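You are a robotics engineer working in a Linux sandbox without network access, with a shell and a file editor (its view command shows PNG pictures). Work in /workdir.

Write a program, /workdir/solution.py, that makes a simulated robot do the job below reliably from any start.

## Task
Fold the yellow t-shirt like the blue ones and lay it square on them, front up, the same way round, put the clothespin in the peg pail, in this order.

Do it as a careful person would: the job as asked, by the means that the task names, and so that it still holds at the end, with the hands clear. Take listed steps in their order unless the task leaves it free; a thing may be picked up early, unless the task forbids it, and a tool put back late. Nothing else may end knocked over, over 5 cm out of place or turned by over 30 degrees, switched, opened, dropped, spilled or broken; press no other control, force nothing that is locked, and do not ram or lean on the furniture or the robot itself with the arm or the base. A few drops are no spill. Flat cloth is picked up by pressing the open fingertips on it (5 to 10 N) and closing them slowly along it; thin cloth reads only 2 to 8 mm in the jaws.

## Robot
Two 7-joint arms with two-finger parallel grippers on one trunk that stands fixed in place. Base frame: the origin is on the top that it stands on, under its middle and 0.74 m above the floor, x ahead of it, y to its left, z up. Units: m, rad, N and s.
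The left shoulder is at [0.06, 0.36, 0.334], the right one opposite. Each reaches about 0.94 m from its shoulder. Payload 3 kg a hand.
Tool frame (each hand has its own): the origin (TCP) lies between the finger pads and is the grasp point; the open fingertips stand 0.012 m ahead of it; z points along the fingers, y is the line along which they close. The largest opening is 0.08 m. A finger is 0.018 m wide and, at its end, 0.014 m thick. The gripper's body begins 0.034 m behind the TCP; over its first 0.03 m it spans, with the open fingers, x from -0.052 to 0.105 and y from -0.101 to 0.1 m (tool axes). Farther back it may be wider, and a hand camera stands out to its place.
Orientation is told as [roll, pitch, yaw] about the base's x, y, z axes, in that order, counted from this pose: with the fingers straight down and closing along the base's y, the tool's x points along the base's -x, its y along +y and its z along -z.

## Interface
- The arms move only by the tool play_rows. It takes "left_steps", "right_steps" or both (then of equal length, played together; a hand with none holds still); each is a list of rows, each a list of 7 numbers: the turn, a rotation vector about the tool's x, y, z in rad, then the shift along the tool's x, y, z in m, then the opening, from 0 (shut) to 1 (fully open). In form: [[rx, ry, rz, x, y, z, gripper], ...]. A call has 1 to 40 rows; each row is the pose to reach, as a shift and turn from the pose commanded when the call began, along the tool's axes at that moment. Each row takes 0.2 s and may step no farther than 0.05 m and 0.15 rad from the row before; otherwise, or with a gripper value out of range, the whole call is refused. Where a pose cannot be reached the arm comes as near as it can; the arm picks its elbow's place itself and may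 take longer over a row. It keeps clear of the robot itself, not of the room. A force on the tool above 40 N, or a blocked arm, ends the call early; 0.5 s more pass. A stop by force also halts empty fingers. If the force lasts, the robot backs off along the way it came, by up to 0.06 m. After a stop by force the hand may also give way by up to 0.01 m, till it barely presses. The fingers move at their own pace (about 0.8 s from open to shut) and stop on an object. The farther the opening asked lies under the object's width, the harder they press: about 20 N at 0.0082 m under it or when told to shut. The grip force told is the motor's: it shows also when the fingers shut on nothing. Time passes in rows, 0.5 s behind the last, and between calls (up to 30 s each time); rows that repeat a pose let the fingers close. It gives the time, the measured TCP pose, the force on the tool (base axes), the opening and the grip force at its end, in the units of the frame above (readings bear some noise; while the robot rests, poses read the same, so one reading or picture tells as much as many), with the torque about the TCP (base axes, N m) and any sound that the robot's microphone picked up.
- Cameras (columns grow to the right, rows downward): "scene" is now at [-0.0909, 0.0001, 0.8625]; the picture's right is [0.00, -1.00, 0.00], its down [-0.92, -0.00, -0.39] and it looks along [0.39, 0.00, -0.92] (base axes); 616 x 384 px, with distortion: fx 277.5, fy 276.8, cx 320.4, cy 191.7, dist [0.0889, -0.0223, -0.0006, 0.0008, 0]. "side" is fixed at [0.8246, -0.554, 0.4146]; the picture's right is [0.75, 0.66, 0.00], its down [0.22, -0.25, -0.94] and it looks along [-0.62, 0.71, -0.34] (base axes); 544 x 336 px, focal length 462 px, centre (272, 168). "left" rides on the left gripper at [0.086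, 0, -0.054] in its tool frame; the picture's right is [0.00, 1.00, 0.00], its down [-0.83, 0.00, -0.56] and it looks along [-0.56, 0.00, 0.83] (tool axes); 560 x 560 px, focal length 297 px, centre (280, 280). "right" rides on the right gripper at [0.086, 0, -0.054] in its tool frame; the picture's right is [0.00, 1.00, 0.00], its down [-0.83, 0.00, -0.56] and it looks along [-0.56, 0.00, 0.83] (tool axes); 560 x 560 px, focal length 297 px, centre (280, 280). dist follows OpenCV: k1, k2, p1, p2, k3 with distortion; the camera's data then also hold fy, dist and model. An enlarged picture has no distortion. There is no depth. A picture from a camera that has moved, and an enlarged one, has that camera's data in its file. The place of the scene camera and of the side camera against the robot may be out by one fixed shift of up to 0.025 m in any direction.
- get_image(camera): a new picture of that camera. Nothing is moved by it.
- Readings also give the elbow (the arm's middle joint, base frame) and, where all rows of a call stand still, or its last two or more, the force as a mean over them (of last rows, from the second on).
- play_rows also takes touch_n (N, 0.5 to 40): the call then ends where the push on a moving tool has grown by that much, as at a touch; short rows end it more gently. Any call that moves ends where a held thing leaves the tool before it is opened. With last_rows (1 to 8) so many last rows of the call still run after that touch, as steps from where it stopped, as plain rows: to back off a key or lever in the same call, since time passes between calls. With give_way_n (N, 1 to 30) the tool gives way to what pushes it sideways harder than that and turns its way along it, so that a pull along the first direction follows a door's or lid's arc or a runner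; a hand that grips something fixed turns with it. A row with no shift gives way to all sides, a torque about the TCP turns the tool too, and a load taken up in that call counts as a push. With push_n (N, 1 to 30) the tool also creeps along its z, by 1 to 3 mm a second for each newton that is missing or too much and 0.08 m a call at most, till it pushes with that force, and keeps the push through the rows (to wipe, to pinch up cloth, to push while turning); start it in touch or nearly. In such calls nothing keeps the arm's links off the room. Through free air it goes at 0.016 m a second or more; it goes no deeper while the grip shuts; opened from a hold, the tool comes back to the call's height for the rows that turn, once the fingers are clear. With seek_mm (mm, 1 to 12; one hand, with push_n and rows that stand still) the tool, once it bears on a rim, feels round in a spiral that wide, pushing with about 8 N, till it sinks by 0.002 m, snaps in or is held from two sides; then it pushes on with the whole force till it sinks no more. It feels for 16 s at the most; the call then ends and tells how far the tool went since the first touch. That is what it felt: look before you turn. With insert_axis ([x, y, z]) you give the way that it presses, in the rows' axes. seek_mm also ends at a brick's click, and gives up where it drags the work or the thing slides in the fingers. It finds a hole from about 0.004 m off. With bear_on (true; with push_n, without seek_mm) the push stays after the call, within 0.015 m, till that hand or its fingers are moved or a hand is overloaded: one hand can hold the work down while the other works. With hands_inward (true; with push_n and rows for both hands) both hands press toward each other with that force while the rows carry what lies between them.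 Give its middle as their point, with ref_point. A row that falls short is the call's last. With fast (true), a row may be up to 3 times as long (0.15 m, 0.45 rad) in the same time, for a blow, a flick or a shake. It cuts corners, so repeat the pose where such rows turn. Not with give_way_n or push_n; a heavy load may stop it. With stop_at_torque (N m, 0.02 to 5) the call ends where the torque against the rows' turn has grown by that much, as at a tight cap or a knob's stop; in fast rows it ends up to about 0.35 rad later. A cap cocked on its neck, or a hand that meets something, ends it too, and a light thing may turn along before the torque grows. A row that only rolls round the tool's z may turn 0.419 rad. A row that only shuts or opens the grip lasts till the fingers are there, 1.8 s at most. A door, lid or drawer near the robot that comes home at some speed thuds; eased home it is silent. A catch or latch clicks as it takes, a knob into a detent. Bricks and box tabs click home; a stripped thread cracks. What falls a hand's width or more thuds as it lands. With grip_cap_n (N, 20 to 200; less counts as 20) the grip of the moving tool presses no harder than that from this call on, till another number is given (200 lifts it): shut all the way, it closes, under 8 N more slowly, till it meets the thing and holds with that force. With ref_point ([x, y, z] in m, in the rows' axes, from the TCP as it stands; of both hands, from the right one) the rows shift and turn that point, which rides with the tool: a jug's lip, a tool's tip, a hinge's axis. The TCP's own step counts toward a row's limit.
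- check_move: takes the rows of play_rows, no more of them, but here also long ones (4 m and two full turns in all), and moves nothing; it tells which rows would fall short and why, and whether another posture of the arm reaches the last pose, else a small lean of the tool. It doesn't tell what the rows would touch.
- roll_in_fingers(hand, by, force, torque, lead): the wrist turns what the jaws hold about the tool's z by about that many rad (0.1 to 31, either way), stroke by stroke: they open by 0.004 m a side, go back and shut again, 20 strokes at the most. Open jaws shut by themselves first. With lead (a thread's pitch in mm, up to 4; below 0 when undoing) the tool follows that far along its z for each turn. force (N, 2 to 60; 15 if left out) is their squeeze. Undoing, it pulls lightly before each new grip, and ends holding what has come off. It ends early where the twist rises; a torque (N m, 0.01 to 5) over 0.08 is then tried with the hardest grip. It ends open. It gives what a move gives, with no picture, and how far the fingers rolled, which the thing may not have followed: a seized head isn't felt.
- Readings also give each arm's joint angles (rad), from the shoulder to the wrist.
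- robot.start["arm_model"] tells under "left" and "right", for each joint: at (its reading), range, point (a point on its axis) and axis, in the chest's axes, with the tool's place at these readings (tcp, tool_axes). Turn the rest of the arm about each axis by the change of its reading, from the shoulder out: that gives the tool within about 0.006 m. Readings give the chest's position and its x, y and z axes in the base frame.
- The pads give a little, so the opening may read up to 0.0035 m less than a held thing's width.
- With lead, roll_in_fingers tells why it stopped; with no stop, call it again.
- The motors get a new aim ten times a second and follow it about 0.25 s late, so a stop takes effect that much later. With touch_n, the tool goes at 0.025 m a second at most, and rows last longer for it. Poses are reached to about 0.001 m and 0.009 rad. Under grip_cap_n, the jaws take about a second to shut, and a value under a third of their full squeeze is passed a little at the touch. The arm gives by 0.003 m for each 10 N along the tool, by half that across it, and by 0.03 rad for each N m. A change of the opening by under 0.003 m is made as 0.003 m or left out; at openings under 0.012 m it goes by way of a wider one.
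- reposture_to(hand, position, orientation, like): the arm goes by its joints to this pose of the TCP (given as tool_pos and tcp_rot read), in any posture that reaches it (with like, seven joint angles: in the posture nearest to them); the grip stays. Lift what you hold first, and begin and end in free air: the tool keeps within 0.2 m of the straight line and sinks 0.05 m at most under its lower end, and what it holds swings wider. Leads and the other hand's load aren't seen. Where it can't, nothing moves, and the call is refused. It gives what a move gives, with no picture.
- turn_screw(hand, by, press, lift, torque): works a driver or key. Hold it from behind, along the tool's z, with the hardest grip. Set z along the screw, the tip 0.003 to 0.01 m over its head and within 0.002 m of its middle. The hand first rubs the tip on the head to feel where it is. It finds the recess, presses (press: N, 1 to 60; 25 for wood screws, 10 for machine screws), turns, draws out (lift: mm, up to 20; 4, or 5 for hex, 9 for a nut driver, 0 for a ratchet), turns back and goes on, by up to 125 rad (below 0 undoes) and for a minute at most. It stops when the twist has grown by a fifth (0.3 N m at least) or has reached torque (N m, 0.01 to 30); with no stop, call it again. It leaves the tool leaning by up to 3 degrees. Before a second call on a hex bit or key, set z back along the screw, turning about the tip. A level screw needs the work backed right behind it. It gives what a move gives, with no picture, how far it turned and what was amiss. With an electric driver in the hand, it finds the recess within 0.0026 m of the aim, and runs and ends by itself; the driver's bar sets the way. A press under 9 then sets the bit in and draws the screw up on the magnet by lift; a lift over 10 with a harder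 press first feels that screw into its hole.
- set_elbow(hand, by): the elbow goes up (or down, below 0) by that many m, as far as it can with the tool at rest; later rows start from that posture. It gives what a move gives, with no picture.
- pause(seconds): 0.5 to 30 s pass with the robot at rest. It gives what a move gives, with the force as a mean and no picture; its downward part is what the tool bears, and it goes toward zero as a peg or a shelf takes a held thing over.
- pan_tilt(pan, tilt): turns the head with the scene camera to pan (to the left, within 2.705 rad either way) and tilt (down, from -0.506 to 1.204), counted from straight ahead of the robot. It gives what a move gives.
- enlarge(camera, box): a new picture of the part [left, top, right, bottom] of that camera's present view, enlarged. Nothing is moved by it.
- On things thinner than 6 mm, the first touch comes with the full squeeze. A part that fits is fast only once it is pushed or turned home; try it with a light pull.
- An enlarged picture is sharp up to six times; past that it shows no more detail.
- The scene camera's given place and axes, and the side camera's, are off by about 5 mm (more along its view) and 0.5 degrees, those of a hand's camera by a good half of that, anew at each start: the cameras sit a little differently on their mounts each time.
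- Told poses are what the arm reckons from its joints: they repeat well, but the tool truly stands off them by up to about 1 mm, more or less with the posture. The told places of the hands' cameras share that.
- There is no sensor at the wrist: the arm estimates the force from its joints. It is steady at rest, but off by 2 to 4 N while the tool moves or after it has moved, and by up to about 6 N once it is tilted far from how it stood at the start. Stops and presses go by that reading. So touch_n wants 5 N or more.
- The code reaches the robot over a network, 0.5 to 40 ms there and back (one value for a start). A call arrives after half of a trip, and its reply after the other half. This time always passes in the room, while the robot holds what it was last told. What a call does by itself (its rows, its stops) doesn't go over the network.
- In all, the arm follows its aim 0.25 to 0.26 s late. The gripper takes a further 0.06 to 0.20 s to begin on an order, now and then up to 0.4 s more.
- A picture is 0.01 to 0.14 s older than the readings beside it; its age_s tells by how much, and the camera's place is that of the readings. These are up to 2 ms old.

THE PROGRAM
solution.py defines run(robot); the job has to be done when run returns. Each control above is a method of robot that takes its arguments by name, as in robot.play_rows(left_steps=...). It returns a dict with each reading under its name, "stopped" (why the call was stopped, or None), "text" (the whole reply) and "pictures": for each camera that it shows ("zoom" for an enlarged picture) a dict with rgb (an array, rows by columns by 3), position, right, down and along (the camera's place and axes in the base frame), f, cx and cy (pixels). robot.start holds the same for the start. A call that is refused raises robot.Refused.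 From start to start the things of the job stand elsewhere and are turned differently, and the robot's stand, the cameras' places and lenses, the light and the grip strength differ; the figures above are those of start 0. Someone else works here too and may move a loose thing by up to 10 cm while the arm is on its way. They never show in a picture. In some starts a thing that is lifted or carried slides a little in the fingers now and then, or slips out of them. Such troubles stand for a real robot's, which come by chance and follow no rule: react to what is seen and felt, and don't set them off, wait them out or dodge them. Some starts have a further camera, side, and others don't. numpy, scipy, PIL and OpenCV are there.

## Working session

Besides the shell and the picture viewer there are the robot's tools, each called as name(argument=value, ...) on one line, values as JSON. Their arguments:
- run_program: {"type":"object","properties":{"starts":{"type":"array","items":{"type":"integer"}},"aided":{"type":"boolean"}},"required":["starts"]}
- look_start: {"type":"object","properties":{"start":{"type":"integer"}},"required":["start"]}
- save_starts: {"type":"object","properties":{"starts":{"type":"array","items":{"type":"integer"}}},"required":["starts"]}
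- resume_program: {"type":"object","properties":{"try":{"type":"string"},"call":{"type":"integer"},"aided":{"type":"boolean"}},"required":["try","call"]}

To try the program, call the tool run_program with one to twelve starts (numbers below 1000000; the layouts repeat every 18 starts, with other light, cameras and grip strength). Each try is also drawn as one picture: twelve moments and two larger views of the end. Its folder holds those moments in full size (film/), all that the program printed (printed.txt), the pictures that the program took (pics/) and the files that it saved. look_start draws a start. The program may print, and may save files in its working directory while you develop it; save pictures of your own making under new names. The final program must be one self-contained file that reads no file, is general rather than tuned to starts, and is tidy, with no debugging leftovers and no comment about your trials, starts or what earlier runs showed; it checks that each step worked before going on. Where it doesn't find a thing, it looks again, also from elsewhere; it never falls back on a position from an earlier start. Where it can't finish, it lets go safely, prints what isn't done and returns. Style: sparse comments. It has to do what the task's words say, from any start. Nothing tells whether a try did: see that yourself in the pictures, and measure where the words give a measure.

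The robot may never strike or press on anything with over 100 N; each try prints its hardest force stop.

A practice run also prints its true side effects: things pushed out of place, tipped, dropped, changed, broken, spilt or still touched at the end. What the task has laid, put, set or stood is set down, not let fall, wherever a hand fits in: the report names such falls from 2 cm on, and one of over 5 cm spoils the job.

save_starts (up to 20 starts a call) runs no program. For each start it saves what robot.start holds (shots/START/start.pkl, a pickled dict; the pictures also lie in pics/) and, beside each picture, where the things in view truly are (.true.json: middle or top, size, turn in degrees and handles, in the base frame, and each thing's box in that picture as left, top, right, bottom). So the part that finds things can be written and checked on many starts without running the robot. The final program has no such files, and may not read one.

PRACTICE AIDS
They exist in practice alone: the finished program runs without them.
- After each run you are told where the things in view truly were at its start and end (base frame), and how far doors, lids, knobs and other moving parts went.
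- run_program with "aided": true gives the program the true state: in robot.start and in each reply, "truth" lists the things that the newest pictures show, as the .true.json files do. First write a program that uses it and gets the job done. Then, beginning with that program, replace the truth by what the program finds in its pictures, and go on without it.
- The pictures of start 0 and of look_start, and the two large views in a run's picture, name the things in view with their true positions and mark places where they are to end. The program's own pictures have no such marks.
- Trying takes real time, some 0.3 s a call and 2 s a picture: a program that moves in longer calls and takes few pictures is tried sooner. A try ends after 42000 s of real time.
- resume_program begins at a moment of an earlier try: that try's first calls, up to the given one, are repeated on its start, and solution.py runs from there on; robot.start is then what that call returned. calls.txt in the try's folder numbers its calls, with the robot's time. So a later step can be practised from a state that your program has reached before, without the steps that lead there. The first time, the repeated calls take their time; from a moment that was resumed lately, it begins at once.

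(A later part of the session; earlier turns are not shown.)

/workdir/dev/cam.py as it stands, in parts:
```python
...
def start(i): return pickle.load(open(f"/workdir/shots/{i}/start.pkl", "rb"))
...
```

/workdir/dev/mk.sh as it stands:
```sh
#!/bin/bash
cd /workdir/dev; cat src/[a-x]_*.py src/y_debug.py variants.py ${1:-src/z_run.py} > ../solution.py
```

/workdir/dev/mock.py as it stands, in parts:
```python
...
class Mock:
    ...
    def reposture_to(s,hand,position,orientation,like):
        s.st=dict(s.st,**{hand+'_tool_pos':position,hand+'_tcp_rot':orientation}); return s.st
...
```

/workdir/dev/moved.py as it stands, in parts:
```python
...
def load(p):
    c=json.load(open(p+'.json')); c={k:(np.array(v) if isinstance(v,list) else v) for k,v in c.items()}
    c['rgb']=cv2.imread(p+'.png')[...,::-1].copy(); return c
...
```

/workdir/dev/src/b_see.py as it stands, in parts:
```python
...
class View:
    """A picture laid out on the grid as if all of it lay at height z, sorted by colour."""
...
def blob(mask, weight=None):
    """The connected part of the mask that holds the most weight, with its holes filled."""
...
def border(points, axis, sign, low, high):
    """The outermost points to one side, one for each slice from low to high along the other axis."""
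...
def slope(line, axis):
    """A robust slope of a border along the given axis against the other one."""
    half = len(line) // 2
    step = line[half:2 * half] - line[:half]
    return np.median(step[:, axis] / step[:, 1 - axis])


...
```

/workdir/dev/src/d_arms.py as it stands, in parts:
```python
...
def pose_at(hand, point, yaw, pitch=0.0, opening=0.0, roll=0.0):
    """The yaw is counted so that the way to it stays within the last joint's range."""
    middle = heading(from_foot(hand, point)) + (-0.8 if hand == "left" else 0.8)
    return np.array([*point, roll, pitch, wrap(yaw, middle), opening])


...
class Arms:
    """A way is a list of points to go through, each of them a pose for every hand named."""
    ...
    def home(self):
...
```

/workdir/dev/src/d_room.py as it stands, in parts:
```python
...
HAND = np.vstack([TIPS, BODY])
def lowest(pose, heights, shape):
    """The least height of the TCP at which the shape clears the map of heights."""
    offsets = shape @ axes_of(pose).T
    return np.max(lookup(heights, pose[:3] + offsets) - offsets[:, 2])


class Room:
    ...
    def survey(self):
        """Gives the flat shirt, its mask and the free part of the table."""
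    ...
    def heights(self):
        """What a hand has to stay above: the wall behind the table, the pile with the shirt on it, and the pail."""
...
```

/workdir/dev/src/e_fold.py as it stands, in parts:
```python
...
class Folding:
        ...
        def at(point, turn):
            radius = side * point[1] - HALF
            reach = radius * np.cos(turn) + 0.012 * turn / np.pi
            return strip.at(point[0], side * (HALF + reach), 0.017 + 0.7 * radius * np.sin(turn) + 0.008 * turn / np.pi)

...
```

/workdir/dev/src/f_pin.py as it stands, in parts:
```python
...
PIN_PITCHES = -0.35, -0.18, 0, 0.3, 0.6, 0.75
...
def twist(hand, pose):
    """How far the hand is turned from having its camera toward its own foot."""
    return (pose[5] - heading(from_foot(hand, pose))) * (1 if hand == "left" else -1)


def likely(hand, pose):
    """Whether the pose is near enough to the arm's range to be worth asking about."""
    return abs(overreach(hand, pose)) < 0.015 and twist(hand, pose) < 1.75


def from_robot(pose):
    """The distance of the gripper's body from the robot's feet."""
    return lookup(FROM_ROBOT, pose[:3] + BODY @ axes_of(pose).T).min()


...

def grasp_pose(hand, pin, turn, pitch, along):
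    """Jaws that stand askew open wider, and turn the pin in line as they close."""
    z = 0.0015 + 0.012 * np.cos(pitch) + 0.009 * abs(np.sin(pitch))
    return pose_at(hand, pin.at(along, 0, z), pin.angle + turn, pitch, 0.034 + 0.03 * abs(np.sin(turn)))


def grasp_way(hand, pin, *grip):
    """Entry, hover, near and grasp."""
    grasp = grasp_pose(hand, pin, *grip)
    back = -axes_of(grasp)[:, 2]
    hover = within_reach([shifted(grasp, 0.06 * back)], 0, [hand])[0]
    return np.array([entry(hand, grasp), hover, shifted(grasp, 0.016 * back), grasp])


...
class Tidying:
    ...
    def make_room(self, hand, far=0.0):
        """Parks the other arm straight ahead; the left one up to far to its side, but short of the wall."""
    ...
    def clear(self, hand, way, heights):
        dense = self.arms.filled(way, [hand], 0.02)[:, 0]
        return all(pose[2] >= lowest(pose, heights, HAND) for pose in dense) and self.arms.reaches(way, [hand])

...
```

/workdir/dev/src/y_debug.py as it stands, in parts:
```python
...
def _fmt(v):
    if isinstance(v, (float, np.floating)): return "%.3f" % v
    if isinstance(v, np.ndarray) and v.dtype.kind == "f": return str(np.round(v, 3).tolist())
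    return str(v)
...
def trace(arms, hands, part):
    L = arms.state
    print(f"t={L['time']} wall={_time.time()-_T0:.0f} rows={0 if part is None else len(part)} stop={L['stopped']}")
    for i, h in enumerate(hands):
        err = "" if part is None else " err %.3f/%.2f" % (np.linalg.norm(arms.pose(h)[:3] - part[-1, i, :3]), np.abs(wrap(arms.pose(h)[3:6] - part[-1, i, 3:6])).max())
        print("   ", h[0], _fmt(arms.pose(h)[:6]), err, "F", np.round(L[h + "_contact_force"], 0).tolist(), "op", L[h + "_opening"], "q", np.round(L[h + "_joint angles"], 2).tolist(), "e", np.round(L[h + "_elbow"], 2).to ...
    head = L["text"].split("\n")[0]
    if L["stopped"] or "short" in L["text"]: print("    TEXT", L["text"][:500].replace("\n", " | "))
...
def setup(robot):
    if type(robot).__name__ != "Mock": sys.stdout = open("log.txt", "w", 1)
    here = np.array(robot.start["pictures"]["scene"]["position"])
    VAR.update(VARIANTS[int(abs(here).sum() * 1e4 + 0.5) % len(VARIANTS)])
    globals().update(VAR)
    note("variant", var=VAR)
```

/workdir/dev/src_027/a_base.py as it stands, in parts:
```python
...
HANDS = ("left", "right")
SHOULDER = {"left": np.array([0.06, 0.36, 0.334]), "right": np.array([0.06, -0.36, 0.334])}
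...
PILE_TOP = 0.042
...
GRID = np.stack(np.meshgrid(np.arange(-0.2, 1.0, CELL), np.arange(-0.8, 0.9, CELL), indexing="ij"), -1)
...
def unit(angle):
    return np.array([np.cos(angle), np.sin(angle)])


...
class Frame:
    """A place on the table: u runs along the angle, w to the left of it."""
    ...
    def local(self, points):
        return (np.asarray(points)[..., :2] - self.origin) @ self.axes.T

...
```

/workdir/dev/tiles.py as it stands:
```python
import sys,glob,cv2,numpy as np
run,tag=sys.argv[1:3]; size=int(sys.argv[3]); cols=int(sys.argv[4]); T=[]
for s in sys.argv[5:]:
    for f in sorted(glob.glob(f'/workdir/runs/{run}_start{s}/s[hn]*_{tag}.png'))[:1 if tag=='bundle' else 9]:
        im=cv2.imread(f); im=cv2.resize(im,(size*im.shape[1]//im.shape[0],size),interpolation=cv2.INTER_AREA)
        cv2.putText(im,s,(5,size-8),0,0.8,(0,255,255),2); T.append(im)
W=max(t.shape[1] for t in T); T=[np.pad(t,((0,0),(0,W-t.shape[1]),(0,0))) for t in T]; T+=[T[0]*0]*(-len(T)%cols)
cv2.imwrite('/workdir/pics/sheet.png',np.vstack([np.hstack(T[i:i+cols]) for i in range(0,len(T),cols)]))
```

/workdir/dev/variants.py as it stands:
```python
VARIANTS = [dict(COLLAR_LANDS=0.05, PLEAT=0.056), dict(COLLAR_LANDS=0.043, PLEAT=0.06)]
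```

```bash
cd /workdir/dev; cat > hang3.py <<'E'
from hang import *
D=pickle.load(open('hang.pkl','rb')); X=[]
def tcp(c):
    r,d,a=c['right'],c['down'],c['along']
    x=-0.829*d-0.559*a; z=-0.559*d+0.829*a
    return c['position']-0.086*x+0.054*z
for e in D:
    if e['Q'] is None: continue
    L=open(e['d']+'/log.txt').read()
    m=re.findall(r'show \d+ laid frame (\[.*?\]) (\S+)',L)[-1]; pile=Frame(eval(m[0]),np.radians(float(m[1])))
    cs=[load(p) for p in e['Q']]; T=pile.local(np.array([tcp(c) for c in cs])); u0=T[:,0].mean(); S=[];W=[]
    try:
        for c,sign in zip(cs,(1,-1)):
            v=View(c,PILE_TOP+0.003); pts=pile.local(GRID[blob(v.yellow)]); 
            line=border(pts,1,sign,u0+0.03,u0+0.085); S.append(slope(line,1)); W.append(np.median(line[len(line)//2:,1]))
    except Failed: print('fail',e['d']); continue
    X.append([e['turn'],e['off'][1],np.mean(S),np.mean(W),T[:,1].mean(),(T[1,0]-T[0,0])/0.14])
    print(e['d'][8:],np.round(X[-1],3),np.round(W,3))
X=np.array(X,float)
for t in (0,1):
  for cols in ([2],[3],[3,4],[2,3,4],[2,3,4,5]):
    A=np.column_stack([X[:,cols],np.ones(len(X))]); w=np.linalg.lstsq(A,X[:,t],rcond=None)[0]
    print(cols,w.round(2),'std',X[:,t].std().round(4),'res',(A@w-X[:,t]).std().round(4),'max',np.abs(A@w-X[:,t]).max().round(3))
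E
python3 hang3.py | tail -24
```

```text
026_start52 [-4.259e+00 -1.000e-03  3.260e-01  5.300e-02 -3.000e-03  4.300e-02] [0.085 0.021]
fail ../runs/026_start53
034_start54 [ 2.754e+00  2.000e-03  4.300e-02  5.000e-03 -3.000e-03  4.300e-02] [ 0.09 -0.08]
034_start56 [-0.295 -0.003 -0.015 -0.005 -0.002  0.032] [ 0.078 -0.088]
fail ../runs/034_start57
034_start59 [ 3.679e+00  4.000e-03 -4.187e+00 -4.110e-01 -2.000e-03  4.400e-02] [-0.748 -0.073]
034_start61 [-4.995e+00 -1.000e-03  4.500e-02  3.100e-02 -2.000e-03  4.700e-02] [-0.351  0.414]
fail ../runs/034_start62
034_start64 [-4.874 -0.007  0.521 -0.008 -0.009  0.05 ] [ 0.068 -0.083]
034_start65 [ 4.829  0.    -0.795 -0.671 -0.009  0.049] [-1.291 -0.051]
034_start66 [ 3.096e+00 -1.000e-03  2.838e+00  1.550e-01 -3.000e-03  5.800e-02] [0.078 0.231]
034_start69 [ 0.635 -0.     0.056 -0.004 -0.003  0.049] [ 0.086 -0.093]
034_start70 [ 4.945e+00  5.000e-03  5.140e-01  2.300e-02 -1.000e-03  5.400e-02] [ 0.087 -0.04 ]
034_start71 [-0.187 -0.004 -0.543  0.057 -0.002  0.048] [0.073 0.041]
[2] [-0.3  -0.16] std 3.412 res 3.2128 max 6.913
[3] [-4.69 -0.2 ] std 3.412 res 3.2628 max 7.651
[3, 4] [ -5.99 289.86   0.31] std 3.412 res 3.1857 max 7.517
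[2, 3, 4] [-2.0000e-01 -3.6100e+00  2.5951e+02  1.7000e-01] std 3.412 res 3.131 max 6.907
[2, 3, 4, 5] [-1.3000e-01 -5.6700e+00  4.3852e+02  7.4140e+01 -2.0600e+00] std 3.412 res 2.7786 max 7.01
[2] [-0. -0.] std 0.0038 res 0.0037 max 0.01
[3] [-0. -0.] std 0.0038 res 0.0038 max 0.01
[3, 4] [-0.    0.73  0.  ] std 0.0038 res 0.0033 max 0.01
[2, 3, 4] [-0.  -0.   0.7  0. ] std 0.0038 res 0.0033 max 0.01
[2, 3, 4, 5] [-0.   -0.    0.9   0.08 -0.  ] std 0.0038 res 0.0029 max 0.01
```

```bash
cd /workdir/dev; python3 - <<'E'
s=open('hang3.py').read()
s=s.replace("GRID[blob(v.yellow)]","GRID[blob(v.cloth&(np.abs(pile.local(GRID))<[0.14,0.13]).all(-1))]").replace("print(e['d'][8:],np.round(X[-1],3),np.round(W,3))","print(e['d'][8:],' '.join('%6.3f'%x for x in X[-1]+W+S))")
open('hang3.py','w').write(s)
E
python3 hang3.py | tail -44
```

```text
024_start0  2.022  0.001  0.070  0.004 -0.002  0.043  0.083 -0.075  0.070  0.070
024_start14 -2.324 -0.006 -0.040 -0.005 -0.002  0.048  0.081 -0.092  0.031 -0.112
024_start15  1.449 -0.001  0.049 -0.001 -0.002  0.041  0.092 -0.093  0.123 -0.025
024_start16 -0.422 -0.002 -0.014 -0.005 -0.001  0.025  0.079 -0.088  0.008 -0.035
024_start18  1.363 -0.000  0.009 -0.001 -0.004  0.033  0.081 -0.083  0.009  0.009
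024_start25  2.929  0.002  0.232 -0.010 -0.003  0.041  0.082 -0.102 -0.007  0.470
024_start33  3.652  0.003  0.066  0.005 -0.001  0.050  0.090 -0.079  0.066  0.066
024_start34  2.344  0.003  0.037  0.009 -0.002  0.049  0.079 -0.061  0.058  0.017
024_start35 -3.027 -0.006 -0.054 -0.003 -0.003  0.047  0.080 -0.086 -0.019 -0.090
024_start5  1.703 -0.002  0.021 -0.006 -0.003  0.053  0.077 -0.090  0.021  0.021
026_start36 -0.341 -0.000 -0.056 -0.004 -0.002  0.044  0.077 -0.085  0.007 -0.119
026_start37  1.172  0.001  0.047  0.004 -0.002  0.044  0.083 -0.075  0.023  0.072
026_start38  0.352 -0.001 -0.023 -0.006 -0.001  0.057  0.086 -0.098  0.027 -0.074
026_start39  2.526  0.002  0.019  0.005 -0.002  0.038  0.093 -0.083  0.090 -0.051
026_start40 -2.130 -0.005 -0.038 -0.004 -0.001  0.054  0.085 -0.093 -0.003 -0.074
026_start43 -1.849 -0.000  0.023 -0.011 -0.001  0.049  0.083 -0.104 -0.007  0.053
026_start44  1.816 -0.001 -0.010 -0.001 -0.003  0.039  0.080 -0.083  0.034 -0.054
026_start45  4.413  0.007  0.011  0.014 -0.001  0.048  0.098 -0.071  0.040 -0.018
026_start48  2.753  0.001  0.048  0.001 -0.002  0.050  0.088 -0.086  0.048  0.048
026_start49 -1.033 -0.001 -0.014 -0.002 -0.002  0.048  0.081 -0.085  0.054 -0.081
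026_start52 -4.259 -0.001 -0.015 -0.004 -0.003  0.043  0.086 -0.093  0.058 -0.087
026_start53  4.890  0.005  0.133  0.003 -0.003  0.046  0.086 -0.081  0.164  0.102
034_start54  2.754  0.002  0.043  0.005 -0.003  0.043  0.090 -0.081  0.079  0.007
034_start56 -0.295 -0.003  0.020 -0.004 -0.002  0.032  0.082 -0.091  0.049 -0.009
034_start57  7.632  0.010  0.126  0.013 -0.002  0.053  0.096 -0.071  0.090  0.162
034_start59  3.679  0.004  0.041  0.009 -0.002  0.044  0.093 -0.076  0.049  0.033
034_start61 -4.995 -0.001  3.319  0.082 -0.002  0.047  0.073  0.091  0.016  6.622
034_start62  5.025  0.007  0.052  0.005 -0.000  0.058  0.090 -0.079  0.096  0.007
034_start64 -4.874 -0.007  0.637 -0.006 -0.009  0.050  0.071 -0.083 -0.026  1.300
034_start65  4.829  0.000  0.459 -0.011 -0.009  0.049  0.087 -0.108  0.062  0.856
034_start66  3.096 -0.001  0.067 -0.001 -0.003  0.058  0.080 -0.082  0.062  0.072
034_start69  0.635 -0.000  0.029 -0.004 -0.003  0.049  0.087 -0.094  0.029  0.029
034_start70  4.945  0.005  0.081  0.008 -0.001  0.054  0.088 -0.072  0.100  0.063
034_start71 -0.187 -0.004 -0.056 -0.009 -0.002  0.048  0.074 -0.091 -0.091 -0.020
[2] [-2.05  0.84] std 3.3418 res 3.1923 max 8.097
[3] [27.14  0.52] std 3.3418 res 3.3235 max 8.242
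[3, 4] [ 21.76 178.93   0.97] std 3.3418 res 3.2908 max 8.258
[2, 3, 4] [  -8.29  274.64 -460.85    0.52] std 3.3418 res 2.5686 max 7.399
[2, 3, 4, 5] [  -7.35  238.43 -375.34   28.26   -0.42] std 3.3418 res 2.5223 max 7.568
[2] [-0. -0.] std 0.0041 res 0.0041 max 0.011
[3] [ 0.11 -0.  ] std 0.0041 res 0.0039 max 0.009
[3, 4] [0.09 0.62 0.  ] std 0.0041 res 0.0035 max 0.009
[2, 3, 4] [-0.01  0.35 -0.03  0.  ] std 0.0041 res 0.0028 max 0.007
[2, 3, 4, 5] [-0.01  0.33  0.03  0.02 -0.  ] std 0.0041 res 0.0028 max 0.007
```

```bash
cd /workdir/dev; python3 tiles.py 034 on_pile 300 2 61 64 65 70 69 56; grep -A6 "## lay " ../runs/034_start6[145]/log.txt | cut -c1-220; grep "## pile\|show .* laid" ../runs/034_start6[145]/log.txt
```

```text
../runs/034_start61/log.txt:## lay first=(0.1, 0, 0) beyond=0.000
../runs/034_start61/log.txt-## check text=every row is in reach
../runs/034_start61/log.txt-t=124.7 wall=3175 rows=17 stop=None
../runs/034_start61/log.txt-    l [0.694, 0.455, 0.07, 0.0, -0.279, -2.112]  err 0.001/0.00 F [-1.0, -2.0, 0.0] op 0.0048 q [0.15, 0.78, -0.41, 1.64, 0.58, 1.04, -2.66] e [0.34, 0.35, 0.5]
../runs/034_start61/log.txt-    r [0.622, 0.335, 0.072, -0.096, -0.811, 1.03]  err 0.002/0.00 F [-0.0, -1.0, 0.0] op 0.0078 q [1.06, 1.41, -0.28, 0.78, 0.69, 0.17, -0.49] e [0.24, -0.09, 0.3]
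../runs/034_start61/log.txt--- snap 13 on pile
../runs/034_start61/log.txt-t=128.5 wall=3343 rows=15 stop=None
--
../runs/034_start64/log.txt:## lay first=(0, 0.008, 0) beyond=0.000
../runs/034_start64/log.txt-## check text=every row is in reach
../runs/034_start64/log.txt-t=135.8 wall=3411 rows=16 stop=None
../runs/034_start64/log.txt-    l [0.629, 0.486, 0.07, -0.001, -0.283, -2.583]  err 0.001/0.01 F [1.0, 0.0, 2.0] op 0.0078 q [-0.26, 0.62, 0.02, 1.86, 0.09, 0.94, -2.89] e [0.3, 0.42, 0.54]
../runs/034_start64/log.txt-    r [0.511, 0.41, 0.07, 0.3, -0.752, 0.559]  err 0.001/0.01 F [3.0, -0.0, -0.0] op 0.0084 q [1.08, 1.37, -0.08, 0.84, -0.0, 0.13, 0.42] e [0.22, -0.08, 0.32]
../runs/034_start64/log.txt--- snap 13 on pile
../runs/034_start64/log.txt-t=139.4 wall=3522 rows=15 stop=None
--
../runs/034_start65/log.txt:## lay first=(0.2, 0.008, 0) beyond=0.000
../runs/034_start65/log.txt-## check text=every row is in reach
../runs/034_start65/log.txt-t=133.4 wall=3571 rows=18 stop=None
../runs/034_start65/log.txt-    l [0.653, 0.476, 0.07, -0.003, -0.283, -1.932]  err 0.001/0.00 F [2.0, -2.0, 1.0] op 0.0088 q [0.17, 0.69, -0.46, 1.83, 0.65, 0.96, -2.61] e [0.32, 0.35, 0.53]
../runs/034_start65/log.txt-    r [0.604, 0.344, 0.07, -0.103, -0.777, 1.215]  err 0.001/0.00 F [2.0, 3.0, 1.0] op 0.0061 q [1.02, 1.37, -0.16, 0.8, 0.77, 0.24, -0.8] e [0.24, -0.09, 0.32]
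../runs/034_start65/log.txt--- snap 13 on pile
../runs/034_start65/log.txt-t=137.4 wall=3673 rows=16 stop=None
../runs/034_start61/log.txt:## pile lines=[0.18, 0.643]
../runs/034_start61/log.txt:## pile lines=[0.486, 1.426]
../runs/034_start61/log.txt:-- show 15 laid frame [0.705, 0.366] 326.6
../runs/034_start64/log.txt:## pile lines=[0.19, 0.454]
../runs/034_start64/log.txt:## pile lines=[0.516, 1.47]
../runs/034_start64/log.txt:-- show 15 laid frame [0.603, 0.408] 299.8
../runs/034_start65/log.txt:## pile lines=[0.155, 0.901]
../runs/034_start65/log.txt:## pile lines=[0.485, 1.522]
../runs/034_start65/log.txt:-- show 15 laid frame [0.682, 0.397] 336.8
```

View /workdir/pics/sheet.png

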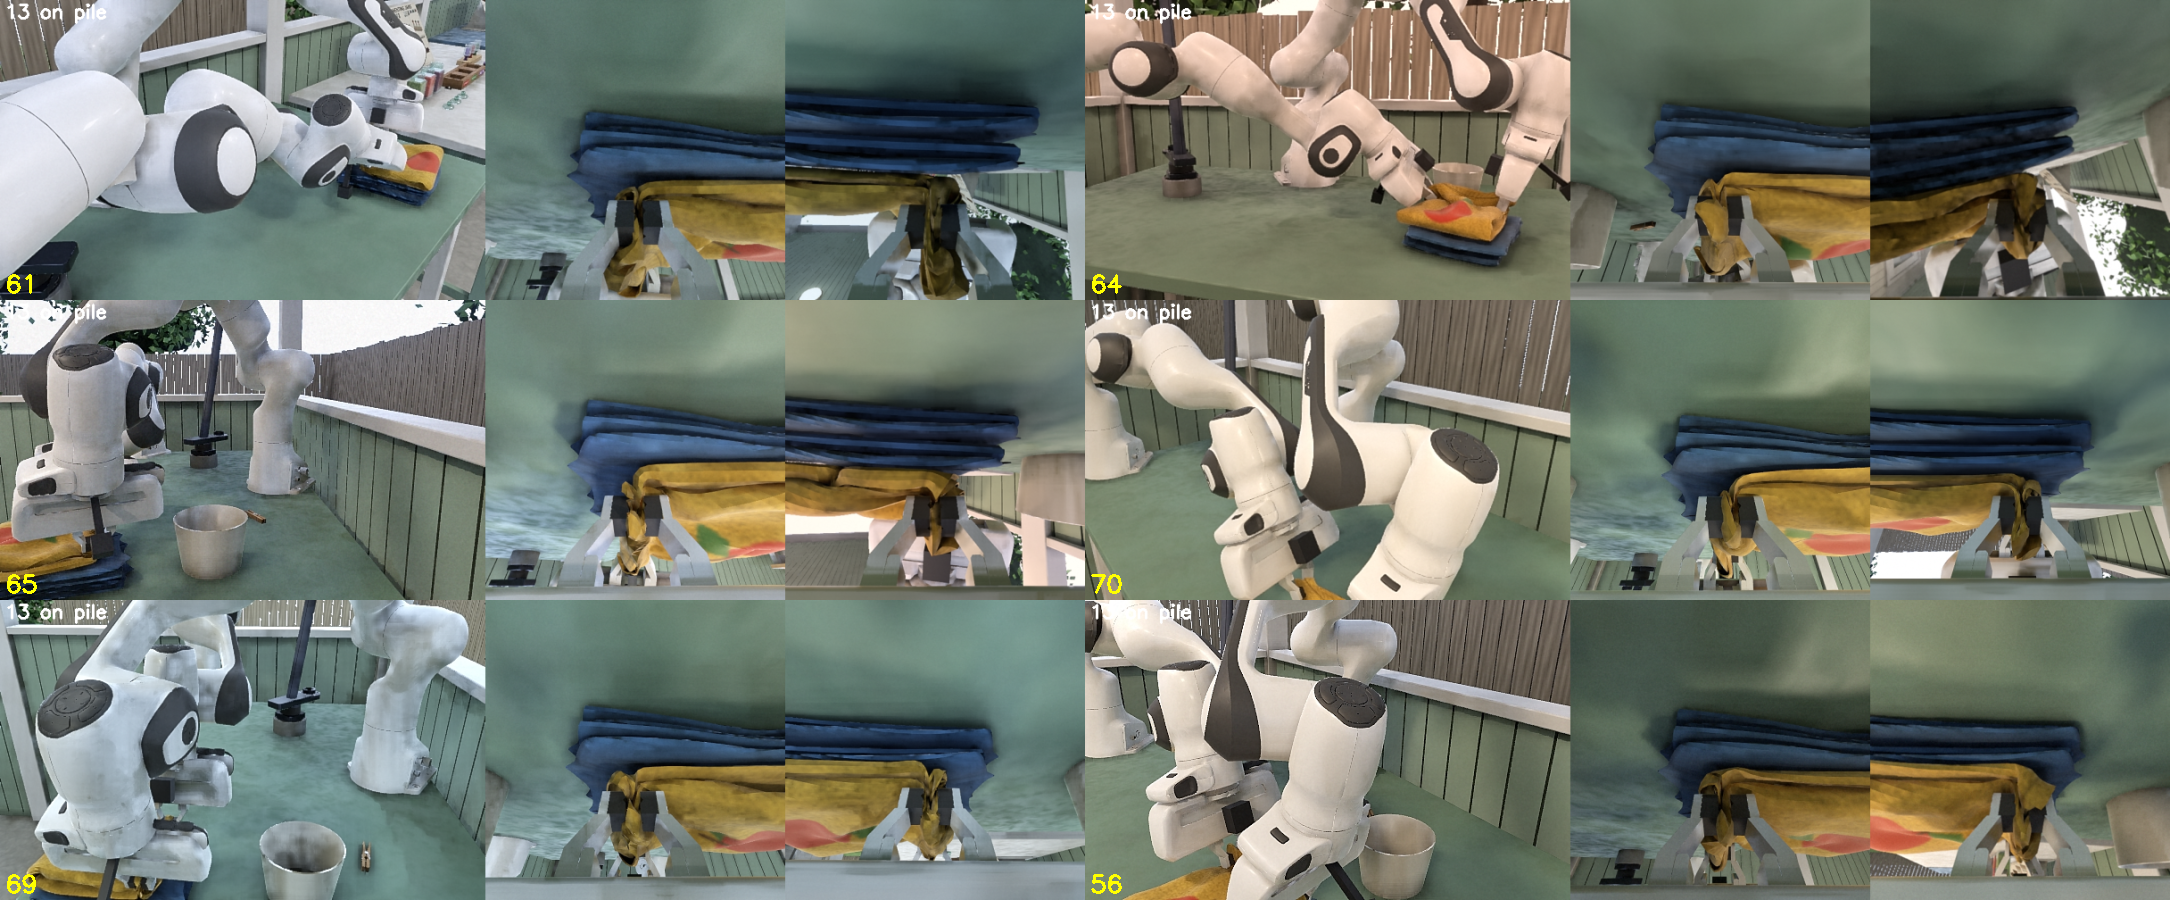

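```bash
cd /workdir/runs; sed -n '/snap 16 done/,$p' 034_start59/log.txt | grep -v "^    [lr] \|^t=\|## check" | cut -c1-170 | head -120; echo; sed -n '/snap 16 done/,$p' 034_start54/log.txt | grep -v "^    [lr] \|^t=\|## check" | cut -c1-170 | head -24; grep "## room" 034_start54/log.txt 034_start59/log.txt; cat 034_start59/printed.txt | tail -20 | cut -c1-400
```

```text
-- snap 16 done
## laid length=0.218 width=0.179 off=[-0.0, 0.004] turn=3.679 pile=[0.212, 0.187] corner=0.015 square=True
done: the shirt lies square on the pile
## pail at=[0.208, 0.256] score=0.626
## pin? at=[0.074, 0.234] sides=[0.068, 0.016] ring=0.974 allowed=1.000
## search doubt=1.194 at=[0.074, 0.234]
## grasp hand=right grip=[-0.4, -0.35, -0.024] count=0 of=22
## pin? at=[0.076, 0.226] sides=[0.016, 0.084] ring=0.891 allowed=1.000
## pin at=[0.076, 0.226] angle=90.000 shift=0.008
-- snap 17 pin grasped
## release fall=0.038 pose=[0.215, 0.245, 0.056, 0.0, 0.0, 2.094, 0.0]
## pail at=[0.254, 0.304] score=0.071
-- snap 18 over pail
## pail at=[0.132, 0.486] score=0.576
    TEXT time: 207.1 | left_tool_pos: [0.5606, 0.3595, 0.3301] | left_tcp_rot: [-0.002, 0.004, 0.001] | left_contact_force: [-0.2, 0.3, -0.5] | left_wrist_torque: [-0.06,
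put away: a move was stopped: stopped in row 31 (right hand): the held thing left the tool; the commanded pose is now the measured one
-- snap 19 failed
## pail at=[0.258, 0.33] score=0.613
## pin? at=[0.44, -0.114] sides=[0.019, 0.073] ring=1.000 allowed=1.000
## search doubt=0.646 at=[0.44, -0.114]
## grasp hand=left grip=[3.142, 0.0, 0.0] count=0 of=648
## pin? at=[0.439, -0.113] sides=[0.013, 0.074] ring=1.000 allowed=1.000
## pin at=[0.439, -0.113] angle=92.490 shift=0.002
-- snap 20 pin grasped
put away: this hand doesn't reach the pail
-- snap 21 failed
## pail at=[0.26, 0.33] score=0.602
## pin? at=[0.379, -0.142] sides=[0.018, 0.073] ring=1.000 allowed=1.000
## search doubt=0.666 at=[0.379, -0.142]
## grasp hand=right grip=[0.0, 0.0, 0.0] count=0 of=654
## pin? at=[0.375, -0.143] sides=[0.014, 0.077] ring=1.000 allowed=1.000
## pin at=[0.375, -0.143] angle=122.471 shift=0.004
-- snap 22 pin grasped
## release fall=0.048 pose=[0.26, 0.33, 0.056, 0.0, 0.0, 2.618, 0.0]
    TEXT time: 303.7 | left_tool_pos: [0.5603, 0.3606, 0.3298] | left_tcp_rot: [0.002, 0.004, 0.0] | left_contact_force: [-0.8, -0.5, -0.3] | left_wrist_torque: [0.04, -0
put away: a move was stopped: stopped in row 9 (right hand): the held thing left the tool; the commanded pose is now the measured one
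-- snap 23 failed
## pail at=[0.258, 0.33] score=0.593
## pin? at=[0.371, 0.199] sides=[0.015, 0.031] ring=0.927 allowed=1.000
## pin? at=[0.387, 0.181] sides=[0.019, 0.073] ring=1.000 allowed=1.000
## search doubt=0.730 at=[0.387, 0.181]
## grasp hand=left grip=[2.142, 0.6, 0.0] count=0 of=8
## pin? at=[0.388, 0.185] sides=[0.014, 0.073] ring=1.000 allowed=1.000
## pin at=[0.388, 0.185] angle=148.570 shift=0.004
## grasp hand=left grip=[2.142, 0.75, 0.0] count=0 of=4
## pin? at=[0.388, 0.185] sides=[0.014, 0.073] ring=1.000 allowed=1.000
## pin at=[0.388, 0.185] angle=148.570 shift=0.001
-- snap 24 pin grasped
    TEXT time: 350.0 | left_tool_pos: [0.4316, 0.111, 0.1178] | left_tcp_rot: [0.002, 0.749, -1.543] | left_contact_force: [0.0, -1.7, 2.0] | left_wrist_torque: [-0.34, 0
put away: a move was stopped: stopped in row 6 (left hand): the held thing left the tool; the commanded pose is now the measured one
-- snap 25 failed
## pail at=[0.258, 0.33] score=0.613
## pin? at=[0.409, 0.126] sides=[0.018, 0.072] ring=1.000 allowed=1.000
## pin? at=[0.413, 0.118] sides=[0.048, 0.018] ring=0.787 allowed=1.000
## search doubt=0.578 at=[0.409, 0.126]
## grasp hand=right grip=[0.0, 0.0, 0.0] count=0 of=315
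## pin? at=[0.408, 0.13] sides=[0.076, 0.012] ring=1.000 allowed=1.000
## pin at=[0.408, 0.13] angle=90.000 shift=0.004
-- snap 26 pin grasped
## release fall=0.048 pose=[0.258, 0.33, 0.056, 0.0, 0.0, 2.618, 0.0]
## pail at=[0.266, 0.328] score=1.869
-- snap 27 over pail
done: the clothespin is in the pail

034_start54/log.txt:## room table=[0.679, 0.0] angle=0.018 pail=[0.202, 0.236] error=[-0.003, -0.004, 0.0]
034_start59/log.txt:## room table=[0.673, 0.002] angle=0.161 pail=[0.21, 0.258] error=[-0.001, 0.003, 0.0]
```

```bash
cd /workdir/runs; sed -n '/## laid/,$p' 034_start54/log.txt | grep -v "^    [lr] \|^t=" | cut -c1-250 | head -40; grep -h "## grasp\|## pin at" 03[0-3]_start36/log.txt; grep "## grasp" 03[0-4]_start*/log.txt | awk -F'of=' '$2<30' | cut -c1-120; cat ../dev/probe_reach.py
```

```text
## laid length=0.223 width=0.185 off=[0.002, 0.002] turn=2.754 pile=[0.212, 0.187] corner=0.012 square=True
done: the shirt lies square on the pile
## pail at=[0.202, 0.24] score=0.480
## pin? at=[-0.001, 0.224] sides=[0.067, 0.019] ring=1.000 allowed=1.000
## pin? at=[-0.004, 0.205] sides=[0.054, 0.032] ring=0.687 allowed=1.000
## search doubt=1.375 at=[-0.001, 0.224]
## check text=right hand would fall short: row 17, 18, 19, 20 (row 17: the arm would meet the robot's body; short by 0.012 m and 0.0 rad; no clear posture reaches the last pose from he
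## check text=right hand would fall short: row 17, 18, 19, 20 (row 17: the arm would meet the robot's body; short by 0.012 m and 0.0 rad; no clear posture reaches the last pose from he
## check text=right hand would fall short: row 17, 18, 19, 20 (row 17: the arm would meet the robot's body; short by 0.01 m and 0.0 rad; no clear posture reaches the last pose from her
## check text=right hand would fall short: row 18, 19, 20 (row 18: the arm would meet the robot's body; short by 0.039 m and 0.0 rad; no clear posture reaches the last pose from here)
## check text=right hand would fall short: row 16, 17, 18, 19, 20 (row 16: the arm would meet the other arm; short by 0.036 m and 0.0 rad; no clear posture reaches the last pose from h
## check text=right hand would fall short: row 16, 17, 18, 19, 20 (row 16: the arm would meet the other arm; short by 0.035 m and 0.0 rad; no clear posture reaches the last pose from h
## check text=right hand would fall short: row 18, 19, 20 (row 18: the arm would meet the robot's body; short by 0.039 m and 0.0 rad; no clear posture reaches the last pose from here)
## check text=right hand would fall short: row 16, 17, 18, 19, 20 (row 16: the arm would meet the other arm; short by 0.036 m and 0.0 rad; no clear posture reaches the last pose from h
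## check text=right hand would fall short: row 17, 18, 19, 20 (row 17: the arm would meet the robot's body; short by 0.027 m and 0.0 rad; no clear posture reaches the last pose from he
## check text=right hand would fall short: row 18, 19, 20 (row 18: the arm would meet the robot's body; short by 0.039 m and 0.0 rad; no clear posture reaches the last pose from here)
## check text=right hand would fall short: row 16, 17, 18, 19, 20 (row 16: the arm would meet the other arm; short by 0.035 m and 0.0 rad; no clear posture reaches the last pose from h
## check text=right hand would fall short: row 18, 19, 20 (row 18: the arm would meet the robot's body; short by 0.038 m and 0.0 rad; no clear posture reaches the last pose from here; 
## check text=right hand would fall short: row 12, 13, 14, 15, 16, 17, 18, 19, 20 (row 12: the arm would meet the other arm; short by 0.008 m and 0.0 rad; no clear posture reaches the 
## check text=right hand would fall short: row 17, 18, 19, 20 (row 17: the arm would meet the robot's body; short by 0.029 m and 0.0 rad; no clear posture reaches the last pose from he
## check text=right hand would fall short: row 16, 17, 18, 19, 20 (row 16: the arm would meet the other arm; short by 0.035 m and 0.0 rad; no clear posture reaches the last pose from h
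## check text=right hand would fall short: row 27, 28, 29, 30, 31, 32, 33, 34, 35, 36 (row 27: the arm would meet the robot's body; short by 0.005 m and 1.518 rad; no clear posture rea
## check text=right hand would fall short: row 18, 19, 20 (row 18: the arm would meet the robot's body; short by 0.037 m and 0.0 rad; no clear posture reaches the last pose from here; 
## check text=right hand would fall short: row 12, 13, 14, 15, 16, 17, 18, 19, 20 (row 12: the arm would meet the other arm; short by 0.014 m and 0.0 rad; no clear posture reaches the 
## check text=right hand would fall short: row 27, 28, 29, 30, 31, 32, 33, 34, 35 (row 27: the arm would meet the robot's body; short by 0.005 m and 1.553 rad; no clear posture reaches
## check text=right hand would fall short: row 16, 17, 18, 19, 20 (row 16: the arm would meet the other arm; short by 0.035 m and 0.0 rad; no clear posture reaches the last pose from h
## check text=right hand would fall short: row 28, 29, 30, 31, 32, 33, 34, 35, 36, 37 (row 28: the arm would meet the robot's body; short by 0.004 m and 1.466 rad; no clear posture rea
## check text=right hand would fall short: row 18, 19, 20 (row 18: the arm would meet the robot's body; short by 0.037 m and 0.0 rad; no clear posture reaches the last pose from here; 
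## check text=right hand would fall short: row 27, 28, 29, 30, 31, 32, 33, 34, 35, 36 (row 27: the arm would meet the robot's body; short by 0.005 m and 1.571 rad; no clear posture rea
## check text=right hand would fall short: row 27, 28, 29, 30, 31, 32, 33, 34, 35 (row 27: the arm would meet the robot's body; short by 0.005 m and 1.623 rad; no clear posture reaches
## check text=right hand would fall short: row 29, 30, 31, 32, 33, 34, 35, 36, 37, 38, 39 (row 29: the arm would meet the robot's body; short by 0.004 m and 1.396 rad; no clear posture
## check text=right hand would fall short: row 29, 30, 31, 32, 33, 34, 35, 36, 37 (row 29: the arm would meet the robot's body; short by 0.004 m and 1.449 rad; no clear posture reaches
## check text=right hand would fall short: row 16, 17, 18, 19, 20 (row 16: the arm would meet the other arm; short by 0.035 m and 0.0 rad; no clear posture reaches the last pose from h
## check text=right hand would fall short: row 28, 29, 30, 31, 32, 33, 34, 35, 36 (row 28: the arm would meet the robot's body; short by 0.005 m and 1.536 rad; no clear posture reaches
## check text=right hand would fall short: row 20, 21 (row 20: the arm would meet the robot's body; short by 0.025 m and 0.0 rad; no clear posture reaches the last pose from here; it d
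## check text=right hand would fall short: row 18, 19, 20 (row 18: the arm would meet the robot's body; short by 0.037 m and 0.0 rad; no clear posture reaches the last pose from here; 
## check text=right hand would fall short: row 16, 17, 18, 19, 20 (row 16: the arm would meet the other arm; short by 0.035 m and 0.0 rad; no clear posture reaches the last pose from h
## check text=right hand would fall short: row 31, 32, 33, 34 (row 31: the arm would meet the robot's body; short by 0.029 m and 0.0 rad; no clear posture reaches the last pose from he
## check text=right hand would fall short: row 18, 19, 20 (row 18: the arm would meet the robot's body; short by 0.037 m and 0.0 rad; no clear posture reaches the last pose from here; 
## check text=right hand would fall short: row 21, 22 (row 21: the arm would meet the robot's body; short by 0.025 m and 0.0 rad; no clear posture reaches the last pose from here; it d
## pin at=[0.005, 0.217] angle=50.194 shift=0.001
## grasp hand=right grip=[0.6, -0.35, 0.0] count=38 of=103
## pin at=[0.003, 0.216] angle=50.194 shift=0.002
034_start59/log.txt:## grasp hand=right grip=[-0.4, -0.35, -0.024] count=0 of=22
034_start59/log.txt:## grasp hand=left grip=[2.142, 0.6, 0.0] count=0 of=8
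034_start59/log.txt:## grasp hand=left grip=[2.142, 0.75, 0.0] count=0 of=4

def run(robot):
    setup(robot)
    arms = Arms(robot); room = Room(arms); job = Tidying(arms, room)
    T = {t["name"]: t for t in (robot.start["truth"]["things"] if isinstance(robot.start["truth"], dict) else robot.start["truth"])}
    pin0 = Frame(T["clothespin"]["centre"], np.radians(T["clothespin"]["yaw"]))
    room.survey()
    room.pail = np.array(T["peg pail"]["centre"][:2])
    rng = np.random.default_rng(1); pins = []
    ok = room.on_table(-0.015) & (FROM_ROBOT > 0.012) & (distance_from(room.pail) > 0.07) & (clearance(room.pile.mask) > 0.01)
    while len(pins) < 12:
        p = Frame(pin0.origin + rng.uniform(0.03, 0.1) * unit(rng.uniform(0, 6.3)), pin0.angle)
        if all(lookup(ok, p.at(u, 0)) for u in (-0.036, 0, 0.036)): pins.append(p)
    global note
    last = {}; real = note
    note = lambda tag, **k: last.update(k) if tag in ("grasp", "slide") else None
    todo = pins
    first = max(HANDS, key=lambda one: comfort(one, pin0.origin, room.pail))
    for choose in (job.choose_grasp, job.choose_slide):
      for hand in (first, *[h for h in HANDS if h != first]):
        if not todo: break
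        job.make_room(hand); rest = []
        for p in todo:
            g = choose(hand, p)
            if choose == job.choose_slide: print("RES", hand, _fmt(p.origin), "none" if g is None else f"{_fmt(g[3])} {_fmt(last['pull'])} {last['count']}/{last['of']}", "robot %.3f pail %.3f" % (lookup(FROM_ROBOT, p.origin), np.linalg.norm(p.origin - room.pail)))
            if g is None: rest.append(p)
        todo = rest
    print("RES unreachable", len(todo))
    note = real
    grasp = job.choose_grasp
    job.choose_grasp = lambda *a: None
    attempt(job.put_away, room, 1)
    job.choose_grasp = grasp
    print("RES", attempt(job.put_away, room, 4))
```

```bash
cd /workdir/dev; cp -r src src_034; python3 - <<'E'
s=open('src/f_pin.py').read()
s=s.replace('''def grasp_pose(hand, pin, turn, pitch, along):
    """Jaws that stand askew open wider, and turn the pin in line as they close."""
    z = 0.0015 + 0.012 * np.cos(pitch) + 0.009 * abs(np.sin(pitch))
    return pose_at(hand, pin.at(along, 0, z), pin.angle + turn, pitch, 0.034 + 0.03 * abs(np.sin(turn)))
''','''def grasp_pose(hand, pin, turn, pitch, along=0.0, roll=0.0):
    """Jaws that stand askew open wider, and turn the pin in line as they close."""
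    opening = 0.034 + 0.03 * abs(np.sin(turn))
    z = 0.0015 + 0.012 * np.cos(pitch) + 0.009 * abs(np.sin(pitch)) + abs(roll) * opening / 2
    return pose_at(hand, pin.at(along, 0, z), pin.angle + turn, pitch, opening, roll)
''')
open('src/f_pin.py','w').write(s)
E
cat > probe_roll.py <<'E'

def run(robot):
    setup(robot)
    arms = Arms(robot); room = Room(arms); job = Tidying(arms, room)
    T = {t["name"]: t for t in (robot.start["truth"]["things"] if isinstance(robot.start["truth"], dict) else robot.start["truth"])}
    pin0 = Frame(T["clothespin"]["centre"], np.radians(T["clothespin"]["yaw"]))
    print("RES pin", T["clothespin"])
    room.survey()
    room.pail = np.array(T["peg pail"]["centre"][:2])
    global note
    last = {}
    note = lambda tag, **k: last.update(k)
    hand = "right"; heights = room.heights()
    for posture in ("plain", "out"):
        arms.home(); job.make_room(hand, 1.1)
        if posture == "out":
            arms.state = robot.reposture_to(hand=hand, position=[*(SHOULDER[hand][:2] + 0.5 * unit(0.6)), 0.3], orientation=[0, 0, 0.6], like=[-0.3, 0.0, 0.9, 2.3, 0, 1.05, 0])
            trace(arms, HANDS, None)
        for shift in ((0, 0), (-0.007, 0.009)):
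            pin = Frame(pin0.origin + shift, pin0.angle); rated = []
            for turn, flip, pitch, along, roll in itertools.product(np.linspace(-1, 1, 11), (0, np.pi), PIN_PITCHES, (-0.024, 0, 0.024), (-0.12, 0, 0.12)):
                grasp = grasp_pose(hand, pin, turn + flip, pitch, along, roll)
                if likely(hand, grasp) and from_robot(grasp) > -0.02 and grasp[2] >= lowest(grasp, heights, HAND) and twist(hand, grasp) > -2:
                    rated.append(((turn + flip, pitch, along, roll), grasp))
            ok = 0
            for grip, grasp in rated:
                good = job.clear(hand, grasp_way(hand, pin, *grip), heights); ok += good
                print("ROW", posture, shift[0], _fmt(np.array(grip)), "fr %.3f" % from_robot(grasp), "tw %.2f" % twist(hand, grasp), good, "" if good else last["text"].split("(")[-1][:150])
            print("RES", posture, shift, ok, "of", len(rated))
E
./mk.sh probe_roll.py
```

```text
(no output)
```

run_program(starts=[54], aided=true)

```text
start 54: the program crashed; ended at 15 s after 9 calls; force stops 0; side effects: none; picture: runs/035_start54/film.png
truly, at the start (base frame, m): small yellow t-shirt middle [0.354, -0.155, 0.002], its own corners (two of the hem, then the upper outer ends) [[0.605, -0.291, 0.002], [0.563, 0.039, 0.002], [0.208, 0.081, 0.003], [0.272, -0.419, 0.003]], the middle of its top edge [0.153, -0.18, 0.002], 100% lying open; clothespin middle [0.006, 0.215, 0.005], turned -131.0 degrees; peg pail middle [0.199, 0.224, 0.043], turned 154.0 degrees; small folded blue t-shirt middle [0.488, 0.245, 0.031], turned 86.0 degrees; small folded blue t-shirt middle [0.478, 0.246, 0.01], turned 83.0 degrees
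truly, at the end (base frame, m): small yellow t-shirt middle [0.354, -0.155, 0.002], its own corners (two of the hem, then the upper outer ends) [[0.605, -0.291, 0.002], [0.563, 0.039, 0.002], [0.208, 0.081, 0.003], [0.272, -0.419, 0.003]], the middle of its top edge [0.153, -0.18, 0.002], 100% lying open; clothespin middle [0.006, 0.215, 0.005], turned -131.0 degrees; peg pail middle [0.199, 0.224, 0.043], turned 154.0 degrees; jar of pickles middle [0.31, 0.885, 0.055], turned 90.0 degrees; jar of peppers middle [0.31, 0.975, 0.055], turned 90.0 degrees; jar of beets middle [0.31, 1.065, 0.055], turned 90.0 degrees
Traceback (most recent call last):
  File "solution.py", line 1297, in run
    print("ROW", posture, shift[0], _fmt(np.array(grip)), "fr %.3f" % from_robot(grasp), "tw %.2f" % twist(hand, grasp), good, "" if good else last["text"].split("(")[-1][:150])
                                                                                                                                               ~~~~^^^^^^^^
KeyError: 'text'
```

```bash
cd /workdir/dev; sed -i 's/good = job.clear/last["text"] = "heights"; good = job.clear/' probe_roll.py; ./mk.sh probe_roll.py
```

```text
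(no output)
```

run_program(starts=[54], aided=true)

```text
start 54: the program ran to its end; ended at 27 s after 215 calls; force stops 0; side effects: none; picture: runs/036_start54/film.png
truly, at the start (base frame, m): small yellow t-shirt middle [0.354, -0.155, 0.002], its own corners (two of the hem, then the upper outer ends) [[0.605, -0.291, 0.002], [0.563, 0.039, 0.002], [0.208, 0.081, 0.003], [0.272, -0.419, 0.003]], the middle of its top edge [0.153, -0.18, 0.002], 100% lying open; clothespin middle [0.006, 0.215, 0.005], turned -131.0 degrees; peg pail middle [0.199, 0.224, 0.043], turned 154.0 degrees; small folded blue t-shirt middle [0.488, 0.245, 0.031], turned 86.0 degrees; small folded blue t-shirt middle [0.478, 0.246, 0.01], turned 83.0 degrees
truly, at the end (base frame, m): small yellow t-shirt middle [0.354, -0.155, 0.002], its own corners (two of the hem, then the upper outer ends) [[0.605, -0.291, 0.002], [0.563, 0.039, 0.002], [0.208, 0.081, 0.003], [0.272, -0.419, 0.003]], the middle of its top edge [0.153, -0.18, 0.002], 100% lying open; clothespin middle [0.006, 0.215, 0.005], turned -131.0 degrees; peg pail middle [0.199, 0.224, 0.043], turned 154.0 degrees; jar of pickles middle [0.31, 0.885, 0.055], turned 90.0 degrees; jar of peppers middle [0.31, 0.975, 0.055], turned 90.0 degrees; jar of beets middle [0.31, 1.065, 0.055], turned 90.0 degrees; small folded blue t-shirt middle [0.488, 0.245, 0.031], turned 86.0 degrees; small folded blue t-shirt middle [0.478, 0.246, 0.01], turned 83.0 degrees
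```

```bash
cd /workdir/runs/036_start54; grep RES log.txt; grep "^ROW.*True" log.txt | cut -c1-100; grep -B3 -m1 "ROW out" log.txt | cut -c1-250;  grep "^ROW" log.txt | grep -o "True\|heights\|meet the [a-z' ]*\|another posture[a-z ]*" | sort | uniq -c
```

```text
RES pin {'name': 'clothespin', 'centre': [0.006, 0.215, 0.005], 'size': [0.072, 0.012, 0.01], 'yaw': -131.0, 'tilt': 0, 'foot_top_z': [0.0, 0.01]}
RES plain (0, 0) 4 of 75
RES plain (-0.007, 0.009) 1 of 50
RES out (0, 0) 3 of 75
RES out (-0.007, 0.009) 1 of 50
ROW plain 0 [4.142, -0.35, -0.024, -0.12] fr 0.004 tw -0.22 True 
ROW plain 0 [4.142, -0.35, 0.0, 0.12] fr 0.016 tw -0.19 True 
ROW plain 0 [4.142, -0.18, 0.0, 0.0] fr 0.013 tw -0.19 True 
ROW plain 0 [4.142, -0.18, 0.0, 0.12] fr 0.013 tw -0.19 True 
ROW plain -0.007 [4.142, -0.35, 0.0, 0.12] fr 0.007 tw -0.18 True 
ROW out 0 [4.142, -0.35, -0.024, -0.12] fr 0.004 tw -0.22 True 
ROW out 0 [4.142, -0.35, 0.0, 0.12] fr 0.016 tw -0.19 True 
ROW out 0 [4.142, -0.18, 0.0, 0.12] fr 0.013 tw -0.19 True 
ROW out -0.007 [4.142, -0.35, 0.0, 0.12] fr 0.007 tw -0.18 True 
t=24.5 wall=266 rows=0 stop=None
    l [0.287, 0.806, 0.33, 0.0, 0.0, 1.094]  F [0.0, -2.0, -0.0] op 0.0364 q [-1.06, -0.14, -0.04, 2.23, -0.01, 1.04, 0.0] e [0.08, 0.4, 0.66]
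    r [0.472, -0.077, 0.3, 0.0, 0.0, 0.598]  F [-1.0, -0.0, -0.0] op 0.0359 q [-0.27, -0.16, 0.85, 2.28, 0.14, 0.98, -0.11] e [0.08, -0.3, 0.66]
ROW out 0 [-1.0, -0.35, 0.024, -0.12] fr -0.008 tw -1.30 False heights
      9 True
      5 another posture of the arm reaches the last po
     14 another posture of the arm reaches the last pose
     48 heights
      6 meet the other arm
    187 meet the robot's body
```

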